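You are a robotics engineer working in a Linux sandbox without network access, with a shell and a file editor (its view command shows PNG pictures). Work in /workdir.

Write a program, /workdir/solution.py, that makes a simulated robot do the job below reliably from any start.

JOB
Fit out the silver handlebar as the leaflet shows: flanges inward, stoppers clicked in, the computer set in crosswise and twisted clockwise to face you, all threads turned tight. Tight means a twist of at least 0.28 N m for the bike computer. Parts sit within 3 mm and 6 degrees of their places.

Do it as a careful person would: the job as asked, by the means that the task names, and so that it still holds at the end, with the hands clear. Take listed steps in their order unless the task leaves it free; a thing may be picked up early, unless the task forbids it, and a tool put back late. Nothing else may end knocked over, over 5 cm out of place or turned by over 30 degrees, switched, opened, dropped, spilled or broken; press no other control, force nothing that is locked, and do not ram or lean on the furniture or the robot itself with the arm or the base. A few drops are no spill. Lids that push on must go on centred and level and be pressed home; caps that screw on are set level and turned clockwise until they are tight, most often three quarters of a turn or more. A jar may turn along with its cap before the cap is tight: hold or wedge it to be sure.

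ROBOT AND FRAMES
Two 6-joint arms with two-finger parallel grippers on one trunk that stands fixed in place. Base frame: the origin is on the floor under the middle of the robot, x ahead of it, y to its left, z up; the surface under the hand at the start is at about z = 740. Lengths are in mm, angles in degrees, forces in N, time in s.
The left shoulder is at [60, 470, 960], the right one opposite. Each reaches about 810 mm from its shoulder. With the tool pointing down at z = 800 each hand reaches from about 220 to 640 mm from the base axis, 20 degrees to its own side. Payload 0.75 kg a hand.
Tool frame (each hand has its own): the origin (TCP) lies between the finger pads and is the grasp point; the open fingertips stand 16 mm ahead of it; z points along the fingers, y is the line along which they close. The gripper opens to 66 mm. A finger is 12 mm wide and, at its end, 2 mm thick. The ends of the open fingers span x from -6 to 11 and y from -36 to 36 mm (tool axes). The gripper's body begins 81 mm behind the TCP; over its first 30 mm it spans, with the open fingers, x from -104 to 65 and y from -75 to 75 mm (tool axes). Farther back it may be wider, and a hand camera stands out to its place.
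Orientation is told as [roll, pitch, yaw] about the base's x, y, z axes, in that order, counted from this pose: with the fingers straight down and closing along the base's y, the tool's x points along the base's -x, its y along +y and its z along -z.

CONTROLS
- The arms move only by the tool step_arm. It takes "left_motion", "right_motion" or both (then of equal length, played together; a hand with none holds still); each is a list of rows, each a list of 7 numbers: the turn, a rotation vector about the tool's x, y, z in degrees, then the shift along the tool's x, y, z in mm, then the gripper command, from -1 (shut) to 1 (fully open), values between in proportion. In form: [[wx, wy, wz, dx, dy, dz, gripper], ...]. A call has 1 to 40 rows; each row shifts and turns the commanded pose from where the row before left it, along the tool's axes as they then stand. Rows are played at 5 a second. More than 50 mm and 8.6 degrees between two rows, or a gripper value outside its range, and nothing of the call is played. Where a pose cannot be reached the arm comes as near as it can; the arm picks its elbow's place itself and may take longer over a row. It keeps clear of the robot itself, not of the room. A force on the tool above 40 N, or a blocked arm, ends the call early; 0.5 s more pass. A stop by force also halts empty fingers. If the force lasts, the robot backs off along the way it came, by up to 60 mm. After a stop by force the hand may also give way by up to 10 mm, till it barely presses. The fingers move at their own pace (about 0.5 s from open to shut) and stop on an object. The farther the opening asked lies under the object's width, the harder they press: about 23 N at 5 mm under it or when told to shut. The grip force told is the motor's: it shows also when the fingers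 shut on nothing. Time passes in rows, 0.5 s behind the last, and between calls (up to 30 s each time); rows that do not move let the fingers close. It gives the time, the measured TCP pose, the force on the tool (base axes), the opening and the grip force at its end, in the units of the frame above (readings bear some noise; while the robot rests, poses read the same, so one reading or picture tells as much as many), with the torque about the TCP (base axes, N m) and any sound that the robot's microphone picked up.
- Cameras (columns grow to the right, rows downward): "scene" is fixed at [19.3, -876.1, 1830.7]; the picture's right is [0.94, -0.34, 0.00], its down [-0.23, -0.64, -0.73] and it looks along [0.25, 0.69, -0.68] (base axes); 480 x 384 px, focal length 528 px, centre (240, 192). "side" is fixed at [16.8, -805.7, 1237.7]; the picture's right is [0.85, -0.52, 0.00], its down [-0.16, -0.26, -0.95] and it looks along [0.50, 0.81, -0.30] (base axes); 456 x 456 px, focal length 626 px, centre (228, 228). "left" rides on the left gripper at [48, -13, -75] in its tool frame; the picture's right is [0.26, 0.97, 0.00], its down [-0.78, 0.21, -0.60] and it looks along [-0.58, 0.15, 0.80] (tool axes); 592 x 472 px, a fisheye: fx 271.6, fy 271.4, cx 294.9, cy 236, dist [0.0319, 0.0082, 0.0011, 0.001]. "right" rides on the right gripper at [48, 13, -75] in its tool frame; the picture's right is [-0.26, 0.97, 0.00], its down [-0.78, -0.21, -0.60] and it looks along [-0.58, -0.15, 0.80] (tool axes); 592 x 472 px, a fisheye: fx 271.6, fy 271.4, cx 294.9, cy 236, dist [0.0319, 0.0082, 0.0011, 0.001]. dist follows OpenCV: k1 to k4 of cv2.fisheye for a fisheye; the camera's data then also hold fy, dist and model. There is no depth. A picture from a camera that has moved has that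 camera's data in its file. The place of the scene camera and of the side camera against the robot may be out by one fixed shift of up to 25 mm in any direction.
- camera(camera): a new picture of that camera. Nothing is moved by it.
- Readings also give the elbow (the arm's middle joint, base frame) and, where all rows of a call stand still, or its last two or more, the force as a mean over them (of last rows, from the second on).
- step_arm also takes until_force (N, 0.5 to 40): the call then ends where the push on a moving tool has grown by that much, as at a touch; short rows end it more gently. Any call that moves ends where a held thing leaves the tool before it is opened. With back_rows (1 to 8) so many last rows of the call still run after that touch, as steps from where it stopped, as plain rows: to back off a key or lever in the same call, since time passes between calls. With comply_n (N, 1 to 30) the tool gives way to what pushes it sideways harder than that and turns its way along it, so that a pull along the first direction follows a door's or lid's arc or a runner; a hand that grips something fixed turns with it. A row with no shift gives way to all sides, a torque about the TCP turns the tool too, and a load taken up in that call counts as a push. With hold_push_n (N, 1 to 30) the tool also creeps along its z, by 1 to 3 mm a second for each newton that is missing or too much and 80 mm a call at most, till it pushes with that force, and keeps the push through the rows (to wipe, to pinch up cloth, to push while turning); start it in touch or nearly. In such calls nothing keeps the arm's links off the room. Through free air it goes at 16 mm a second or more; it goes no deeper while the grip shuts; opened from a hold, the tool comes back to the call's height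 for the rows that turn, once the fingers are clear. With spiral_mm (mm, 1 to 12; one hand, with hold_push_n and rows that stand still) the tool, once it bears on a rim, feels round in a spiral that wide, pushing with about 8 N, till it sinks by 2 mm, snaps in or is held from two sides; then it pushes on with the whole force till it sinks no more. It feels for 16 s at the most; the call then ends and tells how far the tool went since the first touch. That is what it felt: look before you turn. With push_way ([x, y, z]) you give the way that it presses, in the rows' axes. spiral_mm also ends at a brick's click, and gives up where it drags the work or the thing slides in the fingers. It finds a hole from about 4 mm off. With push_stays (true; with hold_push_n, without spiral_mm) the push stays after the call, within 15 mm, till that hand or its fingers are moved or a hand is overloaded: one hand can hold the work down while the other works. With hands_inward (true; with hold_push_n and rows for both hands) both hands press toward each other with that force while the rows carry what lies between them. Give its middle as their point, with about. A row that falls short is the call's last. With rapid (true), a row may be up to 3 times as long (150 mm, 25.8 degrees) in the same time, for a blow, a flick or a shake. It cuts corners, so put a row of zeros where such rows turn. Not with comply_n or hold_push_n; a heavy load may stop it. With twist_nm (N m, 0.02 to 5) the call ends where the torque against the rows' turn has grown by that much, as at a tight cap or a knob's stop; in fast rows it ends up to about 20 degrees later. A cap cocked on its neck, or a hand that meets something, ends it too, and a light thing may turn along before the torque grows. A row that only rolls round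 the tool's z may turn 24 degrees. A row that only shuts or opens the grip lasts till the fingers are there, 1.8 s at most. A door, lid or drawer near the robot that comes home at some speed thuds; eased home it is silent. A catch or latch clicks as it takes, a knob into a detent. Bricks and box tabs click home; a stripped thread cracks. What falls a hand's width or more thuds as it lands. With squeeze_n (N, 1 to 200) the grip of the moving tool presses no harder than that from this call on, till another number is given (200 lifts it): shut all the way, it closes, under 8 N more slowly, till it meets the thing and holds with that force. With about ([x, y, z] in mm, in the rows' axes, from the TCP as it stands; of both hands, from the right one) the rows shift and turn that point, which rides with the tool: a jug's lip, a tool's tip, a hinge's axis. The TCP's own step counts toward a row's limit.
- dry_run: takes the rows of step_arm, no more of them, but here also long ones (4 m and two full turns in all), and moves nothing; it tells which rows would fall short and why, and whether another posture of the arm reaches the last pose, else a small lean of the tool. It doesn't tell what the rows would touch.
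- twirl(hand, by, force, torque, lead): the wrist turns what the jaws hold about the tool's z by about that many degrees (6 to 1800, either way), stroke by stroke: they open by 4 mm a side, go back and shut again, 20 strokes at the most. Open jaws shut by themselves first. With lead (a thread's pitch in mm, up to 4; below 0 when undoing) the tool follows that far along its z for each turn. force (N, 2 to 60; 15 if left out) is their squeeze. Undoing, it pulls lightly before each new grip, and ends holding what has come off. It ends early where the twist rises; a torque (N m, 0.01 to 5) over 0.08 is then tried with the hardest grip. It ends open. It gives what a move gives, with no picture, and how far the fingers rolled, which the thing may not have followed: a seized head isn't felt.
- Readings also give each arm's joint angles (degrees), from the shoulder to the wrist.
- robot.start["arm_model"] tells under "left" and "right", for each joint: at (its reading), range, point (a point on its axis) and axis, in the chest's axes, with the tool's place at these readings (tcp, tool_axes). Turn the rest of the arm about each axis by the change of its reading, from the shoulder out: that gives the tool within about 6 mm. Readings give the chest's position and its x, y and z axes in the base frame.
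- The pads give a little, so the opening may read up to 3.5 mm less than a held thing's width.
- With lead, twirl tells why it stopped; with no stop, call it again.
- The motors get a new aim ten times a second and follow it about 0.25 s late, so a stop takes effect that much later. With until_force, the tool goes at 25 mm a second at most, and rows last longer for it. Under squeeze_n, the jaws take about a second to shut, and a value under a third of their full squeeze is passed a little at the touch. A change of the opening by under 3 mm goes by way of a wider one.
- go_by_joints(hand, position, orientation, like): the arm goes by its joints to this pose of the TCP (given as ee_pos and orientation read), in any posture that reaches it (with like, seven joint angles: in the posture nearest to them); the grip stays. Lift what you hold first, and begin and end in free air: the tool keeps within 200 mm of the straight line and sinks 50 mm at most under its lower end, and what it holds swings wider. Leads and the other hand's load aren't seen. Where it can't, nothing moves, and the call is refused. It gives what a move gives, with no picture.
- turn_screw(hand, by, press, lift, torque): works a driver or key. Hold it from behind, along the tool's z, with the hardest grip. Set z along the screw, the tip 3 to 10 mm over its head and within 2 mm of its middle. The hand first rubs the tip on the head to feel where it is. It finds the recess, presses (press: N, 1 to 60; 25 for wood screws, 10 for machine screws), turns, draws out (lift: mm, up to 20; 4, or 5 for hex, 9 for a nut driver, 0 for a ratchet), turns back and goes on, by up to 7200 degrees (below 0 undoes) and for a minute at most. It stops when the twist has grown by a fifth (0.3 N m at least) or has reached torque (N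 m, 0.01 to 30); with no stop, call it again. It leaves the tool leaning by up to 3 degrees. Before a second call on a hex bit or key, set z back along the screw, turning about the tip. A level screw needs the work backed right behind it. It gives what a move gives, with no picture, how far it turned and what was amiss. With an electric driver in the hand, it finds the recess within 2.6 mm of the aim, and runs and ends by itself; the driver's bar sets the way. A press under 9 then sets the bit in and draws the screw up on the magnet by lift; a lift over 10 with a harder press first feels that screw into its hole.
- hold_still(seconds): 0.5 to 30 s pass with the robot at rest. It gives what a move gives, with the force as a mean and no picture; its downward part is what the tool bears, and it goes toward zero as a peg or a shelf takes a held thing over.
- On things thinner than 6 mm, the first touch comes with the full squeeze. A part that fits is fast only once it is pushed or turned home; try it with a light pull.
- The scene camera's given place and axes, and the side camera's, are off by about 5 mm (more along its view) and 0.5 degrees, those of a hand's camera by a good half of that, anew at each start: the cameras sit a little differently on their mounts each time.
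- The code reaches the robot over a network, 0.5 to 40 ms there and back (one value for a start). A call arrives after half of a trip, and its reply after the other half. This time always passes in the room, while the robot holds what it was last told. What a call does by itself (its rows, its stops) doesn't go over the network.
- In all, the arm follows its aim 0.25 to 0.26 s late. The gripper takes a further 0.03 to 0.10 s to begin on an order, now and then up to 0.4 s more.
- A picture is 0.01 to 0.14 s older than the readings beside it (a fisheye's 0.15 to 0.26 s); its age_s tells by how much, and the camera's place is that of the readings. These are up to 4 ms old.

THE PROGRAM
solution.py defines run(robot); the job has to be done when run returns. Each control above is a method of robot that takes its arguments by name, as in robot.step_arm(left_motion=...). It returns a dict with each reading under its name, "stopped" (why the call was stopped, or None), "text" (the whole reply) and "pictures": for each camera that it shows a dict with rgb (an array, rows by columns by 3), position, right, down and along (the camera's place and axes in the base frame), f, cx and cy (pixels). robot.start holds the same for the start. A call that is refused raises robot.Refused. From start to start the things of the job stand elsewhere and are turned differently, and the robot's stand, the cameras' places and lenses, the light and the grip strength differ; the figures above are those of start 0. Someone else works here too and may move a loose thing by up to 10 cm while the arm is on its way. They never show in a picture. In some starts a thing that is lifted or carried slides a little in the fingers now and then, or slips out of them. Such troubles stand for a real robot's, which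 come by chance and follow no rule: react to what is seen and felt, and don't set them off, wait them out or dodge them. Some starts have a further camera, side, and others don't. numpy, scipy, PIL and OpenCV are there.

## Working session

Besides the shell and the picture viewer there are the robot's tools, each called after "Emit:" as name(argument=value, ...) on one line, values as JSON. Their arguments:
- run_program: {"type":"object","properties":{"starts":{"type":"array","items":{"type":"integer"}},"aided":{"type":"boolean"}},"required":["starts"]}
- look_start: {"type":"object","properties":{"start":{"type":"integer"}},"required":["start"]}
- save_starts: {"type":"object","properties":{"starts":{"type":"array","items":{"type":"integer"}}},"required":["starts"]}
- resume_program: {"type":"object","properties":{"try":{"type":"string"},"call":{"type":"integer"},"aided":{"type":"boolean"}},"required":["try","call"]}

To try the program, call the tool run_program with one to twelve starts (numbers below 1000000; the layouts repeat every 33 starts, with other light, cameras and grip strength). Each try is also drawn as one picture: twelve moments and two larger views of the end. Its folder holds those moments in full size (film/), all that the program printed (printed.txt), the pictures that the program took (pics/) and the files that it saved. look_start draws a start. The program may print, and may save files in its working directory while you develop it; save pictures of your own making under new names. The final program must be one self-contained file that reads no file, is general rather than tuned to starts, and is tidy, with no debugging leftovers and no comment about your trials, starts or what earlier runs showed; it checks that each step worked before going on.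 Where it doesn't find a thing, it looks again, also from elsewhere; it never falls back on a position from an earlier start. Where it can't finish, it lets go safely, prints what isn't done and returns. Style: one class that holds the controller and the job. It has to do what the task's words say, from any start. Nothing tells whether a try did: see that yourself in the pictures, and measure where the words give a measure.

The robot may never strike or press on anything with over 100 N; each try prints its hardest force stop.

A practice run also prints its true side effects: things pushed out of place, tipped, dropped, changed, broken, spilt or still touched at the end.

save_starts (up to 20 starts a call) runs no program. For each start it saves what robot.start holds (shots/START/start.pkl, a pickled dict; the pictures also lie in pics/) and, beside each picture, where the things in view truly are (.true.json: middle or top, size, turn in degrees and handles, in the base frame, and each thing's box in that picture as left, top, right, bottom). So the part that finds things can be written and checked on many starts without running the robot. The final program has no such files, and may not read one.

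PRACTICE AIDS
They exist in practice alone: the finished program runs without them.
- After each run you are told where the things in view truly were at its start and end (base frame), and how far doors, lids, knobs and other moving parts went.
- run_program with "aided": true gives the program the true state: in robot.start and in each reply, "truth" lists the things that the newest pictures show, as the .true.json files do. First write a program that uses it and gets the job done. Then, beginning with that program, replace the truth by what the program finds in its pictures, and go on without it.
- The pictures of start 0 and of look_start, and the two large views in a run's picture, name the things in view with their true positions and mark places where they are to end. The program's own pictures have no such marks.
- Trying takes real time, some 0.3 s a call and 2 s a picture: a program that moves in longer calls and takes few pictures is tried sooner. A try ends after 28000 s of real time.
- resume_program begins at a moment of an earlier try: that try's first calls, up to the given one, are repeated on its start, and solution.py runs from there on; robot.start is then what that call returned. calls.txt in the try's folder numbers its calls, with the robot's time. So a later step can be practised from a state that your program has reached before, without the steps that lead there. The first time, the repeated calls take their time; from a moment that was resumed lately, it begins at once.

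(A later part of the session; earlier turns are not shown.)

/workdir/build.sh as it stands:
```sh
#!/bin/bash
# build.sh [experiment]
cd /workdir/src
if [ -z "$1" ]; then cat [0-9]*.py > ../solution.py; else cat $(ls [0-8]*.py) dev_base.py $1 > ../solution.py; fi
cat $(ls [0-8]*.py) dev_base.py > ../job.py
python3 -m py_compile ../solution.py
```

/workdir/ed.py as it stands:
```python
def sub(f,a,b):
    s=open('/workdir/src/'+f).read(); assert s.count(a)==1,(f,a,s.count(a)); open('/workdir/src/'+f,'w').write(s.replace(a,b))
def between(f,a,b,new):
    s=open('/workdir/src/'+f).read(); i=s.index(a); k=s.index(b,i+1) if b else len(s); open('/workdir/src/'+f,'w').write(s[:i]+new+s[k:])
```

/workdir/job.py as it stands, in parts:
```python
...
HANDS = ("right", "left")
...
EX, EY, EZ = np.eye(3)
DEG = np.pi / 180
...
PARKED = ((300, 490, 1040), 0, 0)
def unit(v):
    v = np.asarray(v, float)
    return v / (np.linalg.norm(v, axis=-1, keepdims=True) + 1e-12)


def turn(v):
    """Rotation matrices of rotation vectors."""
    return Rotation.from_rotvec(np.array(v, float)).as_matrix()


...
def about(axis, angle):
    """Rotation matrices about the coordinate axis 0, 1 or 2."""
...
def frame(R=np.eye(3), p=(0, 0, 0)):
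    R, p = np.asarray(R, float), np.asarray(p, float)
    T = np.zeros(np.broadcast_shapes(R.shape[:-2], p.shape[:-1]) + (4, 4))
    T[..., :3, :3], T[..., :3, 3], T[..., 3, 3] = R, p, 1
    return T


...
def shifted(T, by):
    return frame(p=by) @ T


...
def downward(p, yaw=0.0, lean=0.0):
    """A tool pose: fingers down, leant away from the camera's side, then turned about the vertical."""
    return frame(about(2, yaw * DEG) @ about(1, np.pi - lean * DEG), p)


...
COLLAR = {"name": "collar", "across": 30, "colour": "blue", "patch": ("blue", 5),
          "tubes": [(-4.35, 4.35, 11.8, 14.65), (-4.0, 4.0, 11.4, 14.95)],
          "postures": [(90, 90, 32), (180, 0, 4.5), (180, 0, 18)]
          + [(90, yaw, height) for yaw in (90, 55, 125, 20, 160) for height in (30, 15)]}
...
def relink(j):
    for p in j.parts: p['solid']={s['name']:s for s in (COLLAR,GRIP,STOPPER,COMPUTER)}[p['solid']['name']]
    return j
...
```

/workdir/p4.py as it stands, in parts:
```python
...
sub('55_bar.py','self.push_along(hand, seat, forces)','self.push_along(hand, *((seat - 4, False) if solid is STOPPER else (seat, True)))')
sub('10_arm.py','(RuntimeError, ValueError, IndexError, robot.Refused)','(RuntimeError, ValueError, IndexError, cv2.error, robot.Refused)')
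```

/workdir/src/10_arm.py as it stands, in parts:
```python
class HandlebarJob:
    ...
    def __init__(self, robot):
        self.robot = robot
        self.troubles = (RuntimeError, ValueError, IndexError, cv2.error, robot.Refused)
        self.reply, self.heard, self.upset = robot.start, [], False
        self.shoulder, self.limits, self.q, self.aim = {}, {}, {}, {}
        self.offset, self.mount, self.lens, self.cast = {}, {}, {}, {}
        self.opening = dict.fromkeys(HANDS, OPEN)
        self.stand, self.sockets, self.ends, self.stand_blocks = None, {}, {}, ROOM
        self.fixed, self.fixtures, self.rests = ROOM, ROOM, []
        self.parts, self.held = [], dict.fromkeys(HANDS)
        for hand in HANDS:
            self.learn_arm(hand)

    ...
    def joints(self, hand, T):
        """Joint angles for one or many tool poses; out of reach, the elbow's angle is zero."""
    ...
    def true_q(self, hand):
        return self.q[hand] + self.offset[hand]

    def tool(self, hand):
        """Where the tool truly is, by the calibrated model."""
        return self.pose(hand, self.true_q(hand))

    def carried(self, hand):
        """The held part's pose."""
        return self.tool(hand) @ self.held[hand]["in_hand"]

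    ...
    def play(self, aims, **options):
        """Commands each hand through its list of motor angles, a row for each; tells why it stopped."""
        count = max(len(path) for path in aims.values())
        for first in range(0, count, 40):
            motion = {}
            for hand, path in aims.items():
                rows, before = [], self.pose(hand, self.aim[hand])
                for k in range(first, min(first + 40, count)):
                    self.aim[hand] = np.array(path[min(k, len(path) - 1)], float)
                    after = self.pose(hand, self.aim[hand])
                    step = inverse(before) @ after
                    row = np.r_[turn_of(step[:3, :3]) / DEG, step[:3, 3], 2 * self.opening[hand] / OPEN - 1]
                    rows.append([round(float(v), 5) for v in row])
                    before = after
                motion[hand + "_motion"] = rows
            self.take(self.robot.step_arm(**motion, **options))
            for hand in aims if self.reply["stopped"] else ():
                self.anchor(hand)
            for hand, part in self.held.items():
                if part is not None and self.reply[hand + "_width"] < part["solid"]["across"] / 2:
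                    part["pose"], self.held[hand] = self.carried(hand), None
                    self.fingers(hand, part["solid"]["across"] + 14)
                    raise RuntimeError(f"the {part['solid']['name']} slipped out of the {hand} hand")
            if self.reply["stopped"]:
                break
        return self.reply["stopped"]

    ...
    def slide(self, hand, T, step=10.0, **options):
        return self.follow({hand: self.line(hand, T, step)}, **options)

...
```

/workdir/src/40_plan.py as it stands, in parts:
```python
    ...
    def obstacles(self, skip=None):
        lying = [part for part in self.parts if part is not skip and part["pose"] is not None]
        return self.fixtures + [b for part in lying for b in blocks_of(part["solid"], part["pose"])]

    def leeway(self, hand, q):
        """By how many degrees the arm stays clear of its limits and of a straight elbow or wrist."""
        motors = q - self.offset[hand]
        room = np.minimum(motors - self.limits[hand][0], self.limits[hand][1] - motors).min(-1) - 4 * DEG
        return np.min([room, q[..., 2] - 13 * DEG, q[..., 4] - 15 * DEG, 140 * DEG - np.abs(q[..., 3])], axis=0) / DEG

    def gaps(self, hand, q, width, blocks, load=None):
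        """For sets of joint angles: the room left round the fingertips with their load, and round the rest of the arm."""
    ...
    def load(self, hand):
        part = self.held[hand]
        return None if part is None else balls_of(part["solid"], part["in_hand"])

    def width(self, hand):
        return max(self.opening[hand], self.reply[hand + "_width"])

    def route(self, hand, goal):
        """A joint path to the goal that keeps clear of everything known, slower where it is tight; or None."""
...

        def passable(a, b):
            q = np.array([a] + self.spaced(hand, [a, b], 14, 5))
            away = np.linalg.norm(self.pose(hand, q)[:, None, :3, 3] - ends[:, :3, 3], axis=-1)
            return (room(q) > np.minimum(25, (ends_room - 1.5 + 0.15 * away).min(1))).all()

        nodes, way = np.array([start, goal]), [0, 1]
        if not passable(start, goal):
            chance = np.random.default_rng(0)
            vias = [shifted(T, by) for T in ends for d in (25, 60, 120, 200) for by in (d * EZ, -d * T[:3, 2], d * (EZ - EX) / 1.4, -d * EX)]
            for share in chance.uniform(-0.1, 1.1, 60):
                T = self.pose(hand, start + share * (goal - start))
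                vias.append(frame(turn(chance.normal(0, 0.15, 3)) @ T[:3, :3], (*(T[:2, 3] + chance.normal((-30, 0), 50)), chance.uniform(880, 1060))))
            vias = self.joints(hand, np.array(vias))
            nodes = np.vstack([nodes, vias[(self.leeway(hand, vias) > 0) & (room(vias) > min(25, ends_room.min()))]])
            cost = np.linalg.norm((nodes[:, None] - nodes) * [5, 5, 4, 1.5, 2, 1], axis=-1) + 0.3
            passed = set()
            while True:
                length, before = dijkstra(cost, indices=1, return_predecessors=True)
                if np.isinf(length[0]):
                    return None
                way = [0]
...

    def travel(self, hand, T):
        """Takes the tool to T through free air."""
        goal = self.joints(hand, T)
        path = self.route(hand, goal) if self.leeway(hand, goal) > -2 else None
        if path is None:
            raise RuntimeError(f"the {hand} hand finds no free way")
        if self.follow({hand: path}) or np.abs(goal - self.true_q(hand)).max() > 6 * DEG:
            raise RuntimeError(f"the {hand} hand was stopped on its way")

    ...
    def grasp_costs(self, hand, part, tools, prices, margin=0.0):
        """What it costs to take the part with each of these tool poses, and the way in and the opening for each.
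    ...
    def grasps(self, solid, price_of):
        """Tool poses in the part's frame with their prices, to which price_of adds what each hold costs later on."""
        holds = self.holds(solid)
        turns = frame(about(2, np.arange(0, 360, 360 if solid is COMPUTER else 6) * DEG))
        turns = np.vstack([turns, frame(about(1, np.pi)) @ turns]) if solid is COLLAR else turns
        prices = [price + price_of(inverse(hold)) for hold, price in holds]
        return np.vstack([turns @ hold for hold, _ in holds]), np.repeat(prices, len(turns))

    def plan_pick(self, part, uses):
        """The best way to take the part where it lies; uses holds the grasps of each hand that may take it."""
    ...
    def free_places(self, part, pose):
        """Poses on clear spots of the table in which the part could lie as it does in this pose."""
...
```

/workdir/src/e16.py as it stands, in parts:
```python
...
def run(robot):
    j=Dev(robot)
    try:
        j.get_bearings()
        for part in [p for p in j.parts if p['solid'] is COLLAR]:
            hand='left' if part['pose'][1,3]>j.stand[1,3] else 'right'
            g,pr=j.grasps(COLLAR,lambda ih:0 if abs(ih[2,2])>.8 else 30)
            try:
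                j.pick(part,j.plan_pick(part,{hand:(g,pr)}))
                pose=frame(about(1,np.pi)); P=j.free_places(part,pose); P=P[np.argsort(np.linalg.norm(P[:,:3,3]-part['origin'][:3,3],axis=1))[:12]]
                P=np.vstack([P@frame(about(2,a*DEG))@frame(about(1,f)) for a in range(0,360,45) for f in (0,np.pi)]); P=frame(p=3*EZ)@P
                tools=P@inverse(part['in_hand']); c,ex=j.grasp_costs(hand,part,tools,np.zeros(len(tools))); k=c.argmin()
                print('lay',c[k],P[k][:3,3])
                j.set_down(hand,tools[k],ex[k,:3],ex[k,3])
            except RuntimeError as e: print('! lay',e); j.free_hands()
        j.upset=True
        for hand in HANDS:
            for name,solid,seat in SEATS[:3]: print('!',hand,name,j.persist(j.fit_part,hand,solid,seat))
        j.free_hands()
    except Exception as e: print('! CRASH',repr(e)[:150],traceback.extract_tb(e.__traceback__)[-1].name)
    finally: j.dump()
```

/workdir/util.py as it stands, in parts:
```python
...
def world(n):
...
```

```bash
cd /workdir && sed -i 's/0 if abs(ih\[2,2\])>.8 else 30/0 if abs(ih[2,2])>.8 and ih[2,3]>11 else np.inf/; s/                j.set_down(hand,tools\[k\],ex\[k,:3\],ex\[k,3\])/                if c[k]==np.inf: raise RuntimeError("inf")\n&/; s/                j.pick(part,j.plan_pick(part,{hand:(g,pr)}))/                plan=j.plan_pick(part,{hand:(g,pr)})\n                if plan["cost"]==np.inf: raise RuntimeError("no pick")\n                j.pick(part,plan)/' src/e16.py && ./build.sh e16.py && sed -n 10,28p src/e16.py
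```

```text
        j.get_bearings()
        for part in [p for p in j.parts if p['solid'] is COLLAR]:
            hand='left' if part['pose'][1,3]>j.stand[1,3] else 'right'
            g,pr=j.grasps(COLLAR,lambda ih:0 if abs(ih[2,2])>.8 and ih[2,3]>11 else np.inf)
            try:
                plan=j.plan_pick(part,{hand:(g,pr)})
                if plan["cost"]==np.inf: raise RuntimeError("no pick")
                j.pick(part,plan)
                pose=frame(about(1,np.pi)); P=j.free_places(part,pose); P=P[np.argsort(np.linalg.norm(P[:,:3,3]-part['origin'][:3,3],axis=1))[:12]]
                P=np.vstack([P@frame(about(2,a*DEG))@frame(about(1,f)) for a in range(0,360,45) for f in (0,np.pi)]); P=frame(p=3*EZ)@P
                tools=P@inverse(part['in_hand']); c,ex=j.grasp_costs(hand,part,tools,np.zeros(len(tools))); k=c.argmin()
                print('lay',c[k],P[k][:3,3])
                if c[k]==np.inf: raise RuntimeError("inf")
                j.set_down(hand,tools[k],ex[k,:3],ex[k,3])
            except RuntimeError as e: print('! lay',e); j.free_hands()
        j.upset=True
        for hand in HANDS:
            for name,solid,seat in SEATS[:3]: print('!',hand,name,j.persist(j.fit_part,hand,solid,seat))
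        j.free_hands()
```

Emit:
run_program(starts=[10,20], aided=true)

```text
start 10: the program ran to its end; ended at 179 s after 145 calls; force stops 0; side effects: none; picture: runs/048_start10/film.png
truly, at the start (base frame, mm): lock collar middle [372.0, 380.0, 772.0], turned -165.0 degrees; lock collar middle [426.0, 200.0, 772.0], turned 17.0 degrees; flanged grip middle [399.0, 290.0, 772.0], turned 12.0 degrees; lock collar middle [336.0, -123.0, 772.0], turned -177.0 degrees; lock collar middle [348.0, -311.0, 772.0], turned 4.0 degrees; flanged grip middle [342.0, -217.0, 772.0], turned -1.0 degrees; bar end stopper middle [426.0, 59.0, 753.0], turned -125.0 degrees; bar end stopper middle [420.0, -213.0, 753.0], turned 149.0 degrees; bike computer middle [300.0, -3.0, 750.0], turned 61.0 degrees; right grip rest middle [344.0, -254.0, 756.0], turned -86.0 degrees; left grip rest middle [410.0, 254.0, 756.0], turned -73.0 degrees; handlebar leaflet middle [679.0, 42.0, 873.0], turned -88.0 degrees
truly, at the end (base frame, mm): lock collar middle [372.0, 380.0, 772.0], turned -165.0 degrees; lock collar middle [426.0, 200.0, 772.0], turned 17.0 degrees; flanged grip middle [399.0, 290.0, 772.0], turned 12.0 degrees; lock collar middle [477.0, -246.0, 865.0], turned -6.0 degrees; lock collar middle [349.0, -311.0, 772.0], turned -175.0 degrees; flanged grip middle [343.0, -216.0, 772.0], turned -177.0 degrees; bar end stopper middle [426.0, 59.0, 753.0], turned -125.0 degrees; bar end stopper middle [420.0, -213.0, 753.0], turned 149.0 degrees; bike computer middle [300.0, -3.0, 750.0], turned 61.0 degrees; right grip rest middle [345.0, -255.0, 756.0], turned -87.0 degrees; cassette lockring middle [298.0, 672.0, 765.0], turned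 -90.0 degrees; sprocket spacer middle [380.0, 692.0, 767.0], turned -90.0 degrees; eleven tooth sprocket middle [298.0, 757.0, 766.0], turned -90.0 degrees; finned pad middle [400.0, -561.0, 771.0], turned -90.0 degrees; sprocket spacer middle [380.0, 764.0, 767.0], turned -90.0 degrees; left grip rest middle [410.0, 254.0, 756.0], turned -73.0 degrees
! lay no pick
! lay no pick
! lay no pick
! lay no pick
! right inner collar True
Trouble: the grip slipped out of the right hand.
Trouble: the right hand finds no free way.
Trouble: the right hand finds no free way.
Trouble: the right hand finds no free way.
Trouble: the right hand finds no free way.
! right grip False
Trouble: the right hand finds no free way.
Trouble: the right hand finds no free way.
Trouble: the right hand finds no free way.
Trouble: the right hand finds no free way.
Trouble: the right hand finds no free way.
! right outer collar False
Trouble: the right hand finds no free way.
Trouble: the right hand finds no free way.
Trouble: the right hand finds no free way.
Trouble: the right hand finds no free way.
Trouble: the right hand finds no free way.
! left inner collar False
Trouble: the right hand finds no free way.
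Trouble: the right hand finds no free way.
Trouble: the right hand finds no free way.
Trouble: the right hand finds no free way.
Trouble: the right hand finds no free way.
! left grip False
Trouble: the right hand finds no free way.
Trouble: the right hand finds no free way.
Trouble: the right hand finds no free way.
Trouble: the right hand finds no free way.
Trouble: the right hand finds no free way.
! left outer collar False
! CRASH RuntimeError('the right hand finds no free way') travel

start 20: the program ran to its end; ended at 438 s after 337 calls; force stops 0; side effects: none; picture: runs/048_start20/film.png
truly, at the start (base frame, mm): lock collar middle [386.0, 225.0, 772.0], turned 168.0 degrees; lock collar middle [350.0, 40.0, 772.0], turned -11.0 degrees; flanged grip middle [368.0, 132.0, 772.0], turned -15.0 degrees; lock collar middle [400.0, -108.0, 772.0], turned 179.0 degrees; lock collar middle [400.0, -296.0, 772.0], turned 0.0 degrees; flanged grip middle [400.0, -203.0, 772.0], turned -4.0 degrees; bar end stopper middle [486.0, 179.0, 753.0], turned 133.0 degrees; bar end stopper middle [472.0, -195.0, 753.0], turned 146.0 degrees; bike computer middle [315.0, -217.0, 750.0], turned -107.0 degrees; left grip rest middle [361.0, 96.0, 756.0], turned -101.0 degrees; right grip rest middle [400.0, -240.0, 756.0], turned -90.0 degrees
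truly, at the end (base frame, mm): lock collar middle [527.0, 216.0, 865.0], turned 6.0 degrees; lock collar middle [514.0, 338.0, 865.0], turned 6.0 degrees; flanged grip middle [521.0, 277.0, 865.0], turned -174.0 degrees; lock collar middle [527.0, -246.0, 865.0], turned -6.0 degrees; lock collar middle [514.0, -368.0, 865.0], turned -6.0 degrees; flanged grip middle [521.0, -307.0, 865.0], turned 174.0 degrees; bar end stopper middle [486.0, 179.0, 753.0], turned 133.0 degrees; bar end stopper middle [472.0, -195.0, 753.0], turned 146.0 degrees; bike computer middle [315.0, -217.0, 750.0], turned -107.0 degrees; finned pad middle [450.0, -561.0, 771.0], turned -90.0 degrees; finned pad middle [450.0, -613.0, 771.0], turned -90.0 degrees; cassette lockring middle [348.0, 672.0, 765.0], turned -90.0 degrees; pad board middle [450.0, -585.0, 752.0], turned -90.0 degrees; sprocket spacer middle [430.0, 692.0, 767.0], turned -90.0 degrees; sprocket spacer middle [500.0, 656.0, 767.0], turned -90.0 degrees; eleven tooth sprocket middle [348.0, 757.0, 766.0], turned -90.0 degrees
! lay no pick
! lay no pick
! lay no pick
! lay no pick
! right inner collar True
! right grip True
! right outer collar True
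! left inner collar True
! left grip True
! left outer collar True
```

```bash
cd /workdir && cat > /tmp/e.py <<'E'
from ed import *
sub('10_arm.py','''                    part["pose"], self.held[hand] = self.carried(hand), None
''','''                    part["pose"], self.held[hand] = self.carried(hand) if "seat" in part else None, None
''')
sub('10_arm.py','''        self.parts, self.held = [], dict.fromkeys(HANDS)
''','''        self.parts, self.held = [], dict.fromkeys(HANDS)
        self.chance = np.random.default_rng(0)
''')
sub('40_plan.py','''            chance = np.random.default_rng(0)
''','')
sub('40_plan.py','for share in chance.uniform(-0.1, 1.1, 60):','for share in self.chance.uniform(-0.1, 1.1, 60):')
sub('40_plan.py','''                vias.append(frame(turn(chance.normal(0, 0.15, 3)) @ T[:3, :3], (*(T[:2, 3] + chance.normal((-30, 0), 50)), chance.uniform(880, 1060))))
''','''                place = *(T[:2, 3] + self.chance.normal((-30, 0), 50)), self.chance.uniform(880, 1060)
                vias.append(frame(turn(self.chance.normal(0, 0.15, 3)) @ T[:3, :3], place))
''')
sub('40_plan.py','''    def travel(self, hand, T):
        """Takes the tool to T through free air."""
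        goal = self.joints(hand, T)
        path = self.route(hand, goal) if self.leeway(hand, goal) > -2 else None
        if path is None:
''','''    def back_out(self, hand):
        """Moves the hand a little way out of a tight place, to where it has the most room."""
        T = self.tool(hand)
        ways = unit([-T[:3, 2], EZ - T[:3, 2], EZ, -EX])
        q = self.joints(hand, frame(p=ways[:, None] * np.array([[10], [20], [30], [40]])) @ T)
        room = np.minimum(*self.gaps(hand, q, self.width(hand), self.obstacles(), self.load(hand)))
        merit = np.where(self.leeway(hand, q) > -8, np.minimum(room, 15), -50).sum(1)
        self.slide(hand, shifted(T, 40 * ways[merit.argmax()]), 5, free=False)

    def travel(self, hand, T):
        """Takes the tool to T through free air."""
        goal = self.joints(hand, T)
        if self.leeway(hand, goal) < -2:
            raise RuntimeError(f"the {hand} hand cannot reach its goal")
        path = self.route(hand, goal)
        if path is None:
            self.back_out(hand)
            path = self.route(hand, goal)
        if path is None:
''')
E
PYTHONPATH=. python3 /tmp/e.py; sed -i 's/0 if abs(ih\[2,2\])>.8 and ih\[2,3\]>11 else np.inf/0 if abs(ih[2,2])>.7 and ih[2,3]>11.3 else np.inf/' src/e16.py; ./build.sh e16.py; cat > t46.py <<'E'
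from t32 import *
P_=lambda *a:sys.stdout.write(' '.join(map(str,a))+'\n')
for n in (10,20,23,25):
    j=world(n); j.offset={h:np.zeros(6) for h in HANDS}
    for part in [p for p in j.parts if p['solid'] is COLLAR]:
        hand='left' if part['pose'][1,3]>j.stand[1,3] else 'right'
        g,pr=j.grasps(COLLAR,lambda ih:0 if abs(ih[2,2])>.7 and ih[2,3]>11.3 else np.inf); plan=j.plan_pick(part,{hand:(g,pr)})
        pose=frame(about(1,np.pi)); P=j.free_places(part,pose); P=P[np.argsort(np.linalg.norm(P[:,:3,3]-part['pose'][:3,3],axis=1))[:12]]
        P=np.vstack([P@frame(about(2,a*DEG))@frame(about(1,f)) for a in range(0,360,45) for f in (0,np.pi)]); P=frame(p=3*EZ)@P
        c,ex=j.grasp_costs(hand,part,P@plan['grasp'],np.zeros(len(P))); P_(n,plan['cost'],c.min())
j=relink(load('048_start10',fresh=False)); j.chance=np.random.default_rng(0); h='right'
goal=j.joints(h,downward(np.multiply(PARKED[0],(1,-1,1)))); P_(j.tool(h)[:3,3],j.gaps(h,j.true_q(h),j.width(h),j.obstacles()),j.route(h,goal) is None)
j.slide=lambda h,T,*a,**k:(P_(T[:3,3]),j.q.__setitem__(h,j.joints(h,T)-j.offset[h])); j.back_out(h); P_(j.route(h,goal) is None)
E
python3 t46.py
```

```text
10 7.600625 0.64779052734375
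10 inf inf
10 12.026413056933002 9.626639958654902
10 7.600625 0.64779052734375
20 7.688034597064428 0.64779052734375
20 26.508423318569694 13.361203596927226
20 26.423547089248896 13.361203596927226
20 7.600625 0.64779052734375
23 7.606100286092297 0.6696279952984178
23 8.020445445830903 0.64779052734375
23 26.93064990376343 13.861203596927226
23 7.946443169428215 0.6525593140909157
25 7.600625 0.6966322176187907
25 9.181872785345263 3.34933684289158
25 48.2312960692769 13.361203596927226
25 7.946443169428215 0.64779052734375
[ 338.09 -187.37  831.88] (np.float64(6.660327911376953), np.float64(21.442882537841797)) True
[ 337.88 -187.92  871.88]
False
```

Emit:
run_program(starts=[10,23], aided=true)

```text
start 10: the program ran to its end; ended at 572 s after 407 calls; force stops 0; side effects: none; picture: runs/049_start10/film.png
truly, at the start (base frame, mm): lock collar middle [372.0, 380.0, 772.0], turned -165.0 degrees; lock collar middle [426.0, 200.0, 772.0], turned 17.0 degrees; flanged grip middle [399.0, 290.0, 772.0], turned 12.0 degrees; lock collar middle [336.0, -123.0, 772.0], turned -177.0 degrees; lock collar middle [348.0, -311.0, 772.0], turned 4.0 degrees; flanged grip middle [342.0, -217.0, 772.0], turned -1.0 degrees; bar end stopper middle [426.0, 59.0, 753.0], turned -125.0 degrees; bar end stopper middle [420.0, -213.0, 753.0], turned 149.0 degrees; bike computer middle [300.0, -3.0, 750.0], turned 61.0 degrees; right grip rest middle [344.0, -254.0, 756.0], turned -86.0 degrees; left grip rest middle [410.0, 254.0, 756.0], turned -73.0 degrees; handlebar leaflet middle [679.0, 42.0, 873.0], turned -88.0 degrees
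truly, at the end (base frame, mm): lock collar middle [477.0, 216.0, 865.0], turned 6.0 degrees; lock collar middle [464.0, 338.0, 865.0], turned 6.0 degrees; flanged grip middle [471.0, 277.0, 865.0], turned 6.0 degrees; lock collar middle [477.0, -246.0, 865.0], turned -6.0 degrees; lock collar middle [464.0, -368.0, 865.0], turned 175.0 degrees; flanged grip middle [471.0, -307.0, 865.0], turned -6.0 degrees; bar end stopper middle [426.0, 59.0, 753.0], turned -125.0 degrees; bar end stopper middle [420.0, -213.0, 753.0], turned 149.0 degrees; bike computer middle [300.0, -3.0, 750.0], turned 61.0 degrees; finned pad middle [400.0, -561.0, 771.0], turned -90.0 degrees; finned pad middle [400.0, -613.0, 771.0], turned -90.0 degrees; pad board middle [400.0, -585.0, 752.0], turned -90.0 degrees; cassette lockring middle [298.0, 672.0, 765.0], turned -90.0 degrees; sprocket spacer middle [380.0, 692.0, 767.0], turned -90.0 degrees; sprocket spacer middle [450.0, 656.0, 767.0], turned -90.0 degrees; right grip rest middle [345.0, -254.0, 756.0], turned -87.0 degrees
! lay inf
! lay no pick
! right inner collar True
! right grip True
! right outer collar True
! left inner collar True
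! left grip True
! left outer collar True

start 23: the program ran to its end; ended at 536 s after 380 calls; force stops 0; side effects: none; picture: runs/049_start23/film.png
truly, at the start (base frame, mm): lock collar middle [478.0, 450.0, 772.0], turned 162.0 degrees; lock collar middle [424.0, 270.0, 772.0], turned -17.0 degrees; flanged grip middle [451.0, 359.0, 772.0], turned -21.0 degrees; lock collar middle [449.0, -77.0, 772.0], turned 173.0 degrees; lock collar middle [429.0, -264.0, 772.0], turned -6.0 degrees; flanged grip middle [439.0, -171.0, 772.0], turned -11.0 degrees; bar end stopper middle [453.0, 119.0, 753.0], turned -5.0 degrees; bar end stopper middle [314.0, -115.0, 753.0], turned 135.0 degrees; bike computer middle [343.0, 89.0, 750.0], turned 15.0 degrees; right grip rest middle [435.0, -208.0, 756.0], turned -96.0 degrees; left grip rest middle [440.0, 324.0, 756.0], turned -107.0 degrees; handlebar leaflet middle [683.0, 3.0, 873.0], turned -77.0 degrees
truly, at the end (base frame, mm): lock collar middle [514.0, 388.0, 865.0], turned -174.0 degrees; flanged grip middle [521.0, 327.0, 865.0], turned 6.0 degrees; lock collar middle [527.0, -196.0, 865.0], turned -6.0 degrees; lock collar middle [514.0, -318.0, 865.0], turned 174.0 degrees; flanged grip middle [521.0, -257.0, 865.0], turned 174.0 degrees; bar end stopper middle [453.0, 119.0, 753.0], turned -5.0 degrees; bar end stopper middle [314.0, -115.0, 753.0], turned 135.0 degrees; bike computer middle [343.0, 89.0, 750.0], turned 15.0 degrees; finned pad middle [450.0, -511.0, 771.0], turned -90.0 degrees; finned pad middle [450.0, -563.0, 771.0], turned -90.0 degrees; pad board middle [450.0, -535.0, 752.0], turned -90.0 degrees; cassette lockring middle [348.0, 722.0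, 765.0], turned -90.0 degrees; left grip rest middle [442.0, 324.0, 756.0], turned -107.0 degrees; sprocket spacer middle [430.0, 742.0, 767.0], turned -90.0 degrees; sprocket spacer middle [500.0, 706.0, 767.0], turned -90.0 degrees; eleven tooth sprocket middle [348.0, 807.0, 766.0], turned -90.0 degrees
! lay the collar is not where it was
! lay no pick
! right inner collar True
! right grip True
! right outer collar True
! left inner collar True
! left grip True
! left outer collar True
```

```bash
cd /workdir; for s in 10 23; do grep -v "stroke\|press\|pre #" runs/049_start$s/dbg.txt | cut -c1-120 | awk '{printf "%s;", $0} /^!/ {print ""}' | sed 's/  */ /g' | cut -c1-600; done; cat > t47.py <<'E'
from util import *
for run in sys.argv[1:]:
    j=load(run,fresh=False); seen=set()
    for v in j.views:
        for t in v['truth'] or []:
            if 'lock collar' in t['name'] and t['centre'][2]<760 and (k:=tuple(np.round(np.array(t['centre'])/4))) not in seen: seen.add(k); sys.stdout.write('%s %d %s %s\n'%(run,v['call'],t['centre'],t['tilt']))
E
python3 t47.py 049_start10 049_start23
```

```text
 refit collar 0.92 0.92; refit collar 0.96 1.00; at #51 [ 0.9 -0.34 0.28 -0.18 0.1 0.16] F [-2.7, -6.2, 1.4] w 46.1;lay inf [ 264.97 -123.37 747.35];! lay inf;
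 refit collar 0.95 0.95; refit collar 0.96 0.97; at #67 [ 0.04 -0.14 -0.76 0.22 -0.32 -0.04] F [-1.2, -0.9, 2.1] w 46.1;lay 10.951029094308614 [294.97 366.63 747.35];! lay no pick;
 refit collar 0.89 0.89; refit collar 0.89 0.86; at #86 [ 0.36 0.56 0.41 0.24 -0.1 0.07] F [0.3, 0.6, 1.8] w 46.0;lay 8.836458676606162 [ 414.97 -368.37 747.35]; refit collar 0.92 0.92; refit collar 0.94 0.95; at #153 [-0.16 0.39 0.66 0.17 0.08 -0.23] F [3.1, 4.9, -2.7] w 45.8; hold collar 0.86 [ 0.77 0.6 -0.42] 4; tip [ 0.27 0.54 12.66] [ 1.06 -0.49] 0.94 []; gap 5.0 0.7968829 []; gap 0.8 0.8612556 [];! right inner collar True;
 refit grip 0.95 0.95; refit grip 0.95 0.95; at #200 [ 0.36 -1.14 -0.91 -0.17 0.02 -0.11] F [-2.2, -2.7, 0.9] w 46.2; hold grip 0.93 [-0.08 0.16 0.63] 1; tip [-0.11 1.75 10.71] [0.2 1.45] 0.89 []; gap -0.7 0.8909091 [];! right grip True;
 refit collar 1.00 1.00; refit collar 0.99 0.98; at #235 [-0.36 -0.73 0.49 0.21 0.2 -0.02] F [0.1, -2.0, 2.1] w 45.8; hold collar 1.00 [1.26 0.48 2.01] 1; tip [-0.32 0.43 9.07] [0.56 0.77] 1.00 []; gap 1.5 0.9897959 []; gap 1.1 0.91071427 [];! right outer collar True;
 refit collar 0.99 0.99; refit collar 0.98 0.96; at #284 [-0.34 -2.7 1.05 -0.23 -0.01 -0.47] F [-3.4, -5.8, 10.3] w 45.9; hold collar 0.93 [-1.84 0.52 0.09] 1; tip [ 0.46 0.19 -2.47] [-1.81 1.77] 0.82 []; hold collar 1.00 [-0.96 0.1 0.02] 14; hold collar 1.00 [-0.1 0.08 0.23] 0; tip [-0.24 0.95 4.94] [-1.08 2.62] 1.00 []; unjam #317 [-0.41 -3.91 0.2 0.04 0.25 -0.47] F [3.3, 3.2, -3.1] w 29.1; gap 12.6 0.9933717 []; gap 1.7 0.88094944 [];! left inner collar True;
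 refit grip 0.94 0.94; refit grip 0.89 0.91; at #346 [-0.31 -0.48 0.33 0.02 -0.12 0.15] F [-1.5, -0.9, 0.4] w 45.6; hold grip 0.88 [ 0.2 1. -0.99] 1; tip [ 0.21 2.71 10.91] [-0.05 2.68] 0.91 []; gap -0.1 0.8853899 [];! left grip True;
 refit collar 1.00 1.00; refit collar 0.95 0.92; at #377 [-0.06 -0.48 0.36 -0.04 -0.06 0.16] F [-2.1, 2.0, 1.6] w 46.6; hold collar 1.00 [-0.46 1.18 -1.13] 0; tip [-0.46 -0.2 8.22] [-0. -0.84] 0.97 []; gap 1.5 0.8821776 []; gap 1.3 0.91506016 [];! left outer collar True;
 refit collar 0.96 0.96; refit collar 0.91 0.89; at #50 [-0.19 0.82 -0.49 0.16 0.13 -0.12] F [1.3, -1.5, -1.7] w 46.1;lay 1.214516299901478 [348.65 313.36 747.35]; refit collar 0.44 0.00;! lay the collar is not where it was;
! lay no pick;
 refit collar 0.86 0.87; refit collar 0.86 0.85; at #72 [ 0.05 -0.15 0.18 -0.07 0.11 -0.22] F [-1.3, -0.4, -2.7] w 46.1;lay 1.2085937166296785 [ 348.65 -281.64 747.35]; refit collar 0.98 0.98; refit collar 0.88 0.86; at #138 [ 0.79 -0.38 0.12 -0.14 0.06 0. ] F [0.4, 0.2, 1.2] w 46.0; hold collar 1.00 [ 0.11 0.18 -0.63] 0; tip [ 0.1 0.18 11.37] [0.65 0.01] 0.99 []; gap 5.6 0.9605794 []; gap 1.1 0.868458 [];! right inner collar True;
 refit grip 0.94 0.94; refit grip 0.92 0.92; at #184 [-0.27 -0.38 0.07 -0.03 0.03 0.23] F [-2.7, -3.5, -0.2] w 45.6; hold grip 0.89 [-0.1 -0.02 -0.69] 1; tip [0.36 0.94 9.99] [0.29 0.5 ] 0.93 []; unjam #201 [ 0.61 8.42 0.21 0.59 -0.48 0.55] F [8.3, -1.0, -6.6] w 29.4; unjam #204 [-0.07 6.17 0.57 0.46 -0.37 0.31] F [6.2, -2.7, -5.8] w 29.4; unjam #208 [ 0.12 6.92 0.6 0.53 -0.69 0.21] F [7.5, 0.1, -4.6] w 29.4; gap -0.1 0.88414633 [];! right grip True;
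 refit collar 0.99 0.99; refit collar 1.00 1.00; at #224 [-0.04 -0.1 -0.24 0.09 -0.03 0.28] F [-3.7, -2.3, 4.9] w 46.0; hold collar 1.00 [-0.18 0.24 0.11] 1; tip [0.18 0.13 8.64] [0.12 0.69] 1.00 []; gap 1.6 1.0 []; gap 1.6 0.87261283 [];! right outer collar True;
 refit collar 0.92 0.92; refit collar 0.95 0.97; at #273 [ 0.24 0.25 -0.09 -0.08 -0.09 0.21] F [0.5, -0.4, -2.7] w 46.2; hold collar 0.97 [ 0.04 0.37 -0.25] 0; tip [-0.22 1.11 13.69] [-0.15 0.85] 0.97 []; gap 5.0 0.7381726 []; gap 0.8 0.9154196 [];! left inner collar True;
 refit grip 0.94 0.94; refit grip 0.89 0.83; at #316 [-0.05 0.18 -0.71 0.02 0.21 -0.21] F [-3.1, 1.3, 1.5] w 45.4; hold grip 0.87 [ 0.46 0.63 -0.33] 0; tip [ 0.18 1.69 13.05] [-0.3 2.41] 0.86 []; gap 1.0 0.9590643 [];! left grip True;
 refit collar 0.99 0.99; refit collar 0.99 1.00; at #350 [ 0.31 0.53 -0.24 0.12 -0.15 0.01] F [3.9, -0.7, -2.2] w 46.1; hold collar 1.00 [-0.24 0.43 -0.7 ] 0; tip [0.58 0.88 8.16] [0.48 0.85] 1.00 []; gap 2.6 1.0 []; gap 1.4 0.9811463 [];! left outer collar True;
049_start10 79 [294.0, 369.0, 744.0] 180
049_start10 98 [422.0, -368.0, 744.0] 0
049_start23 62 [347.0, 314.0, 744.0] 0
049_start23 84 [347.0, -279.0, 744.0] 0
```

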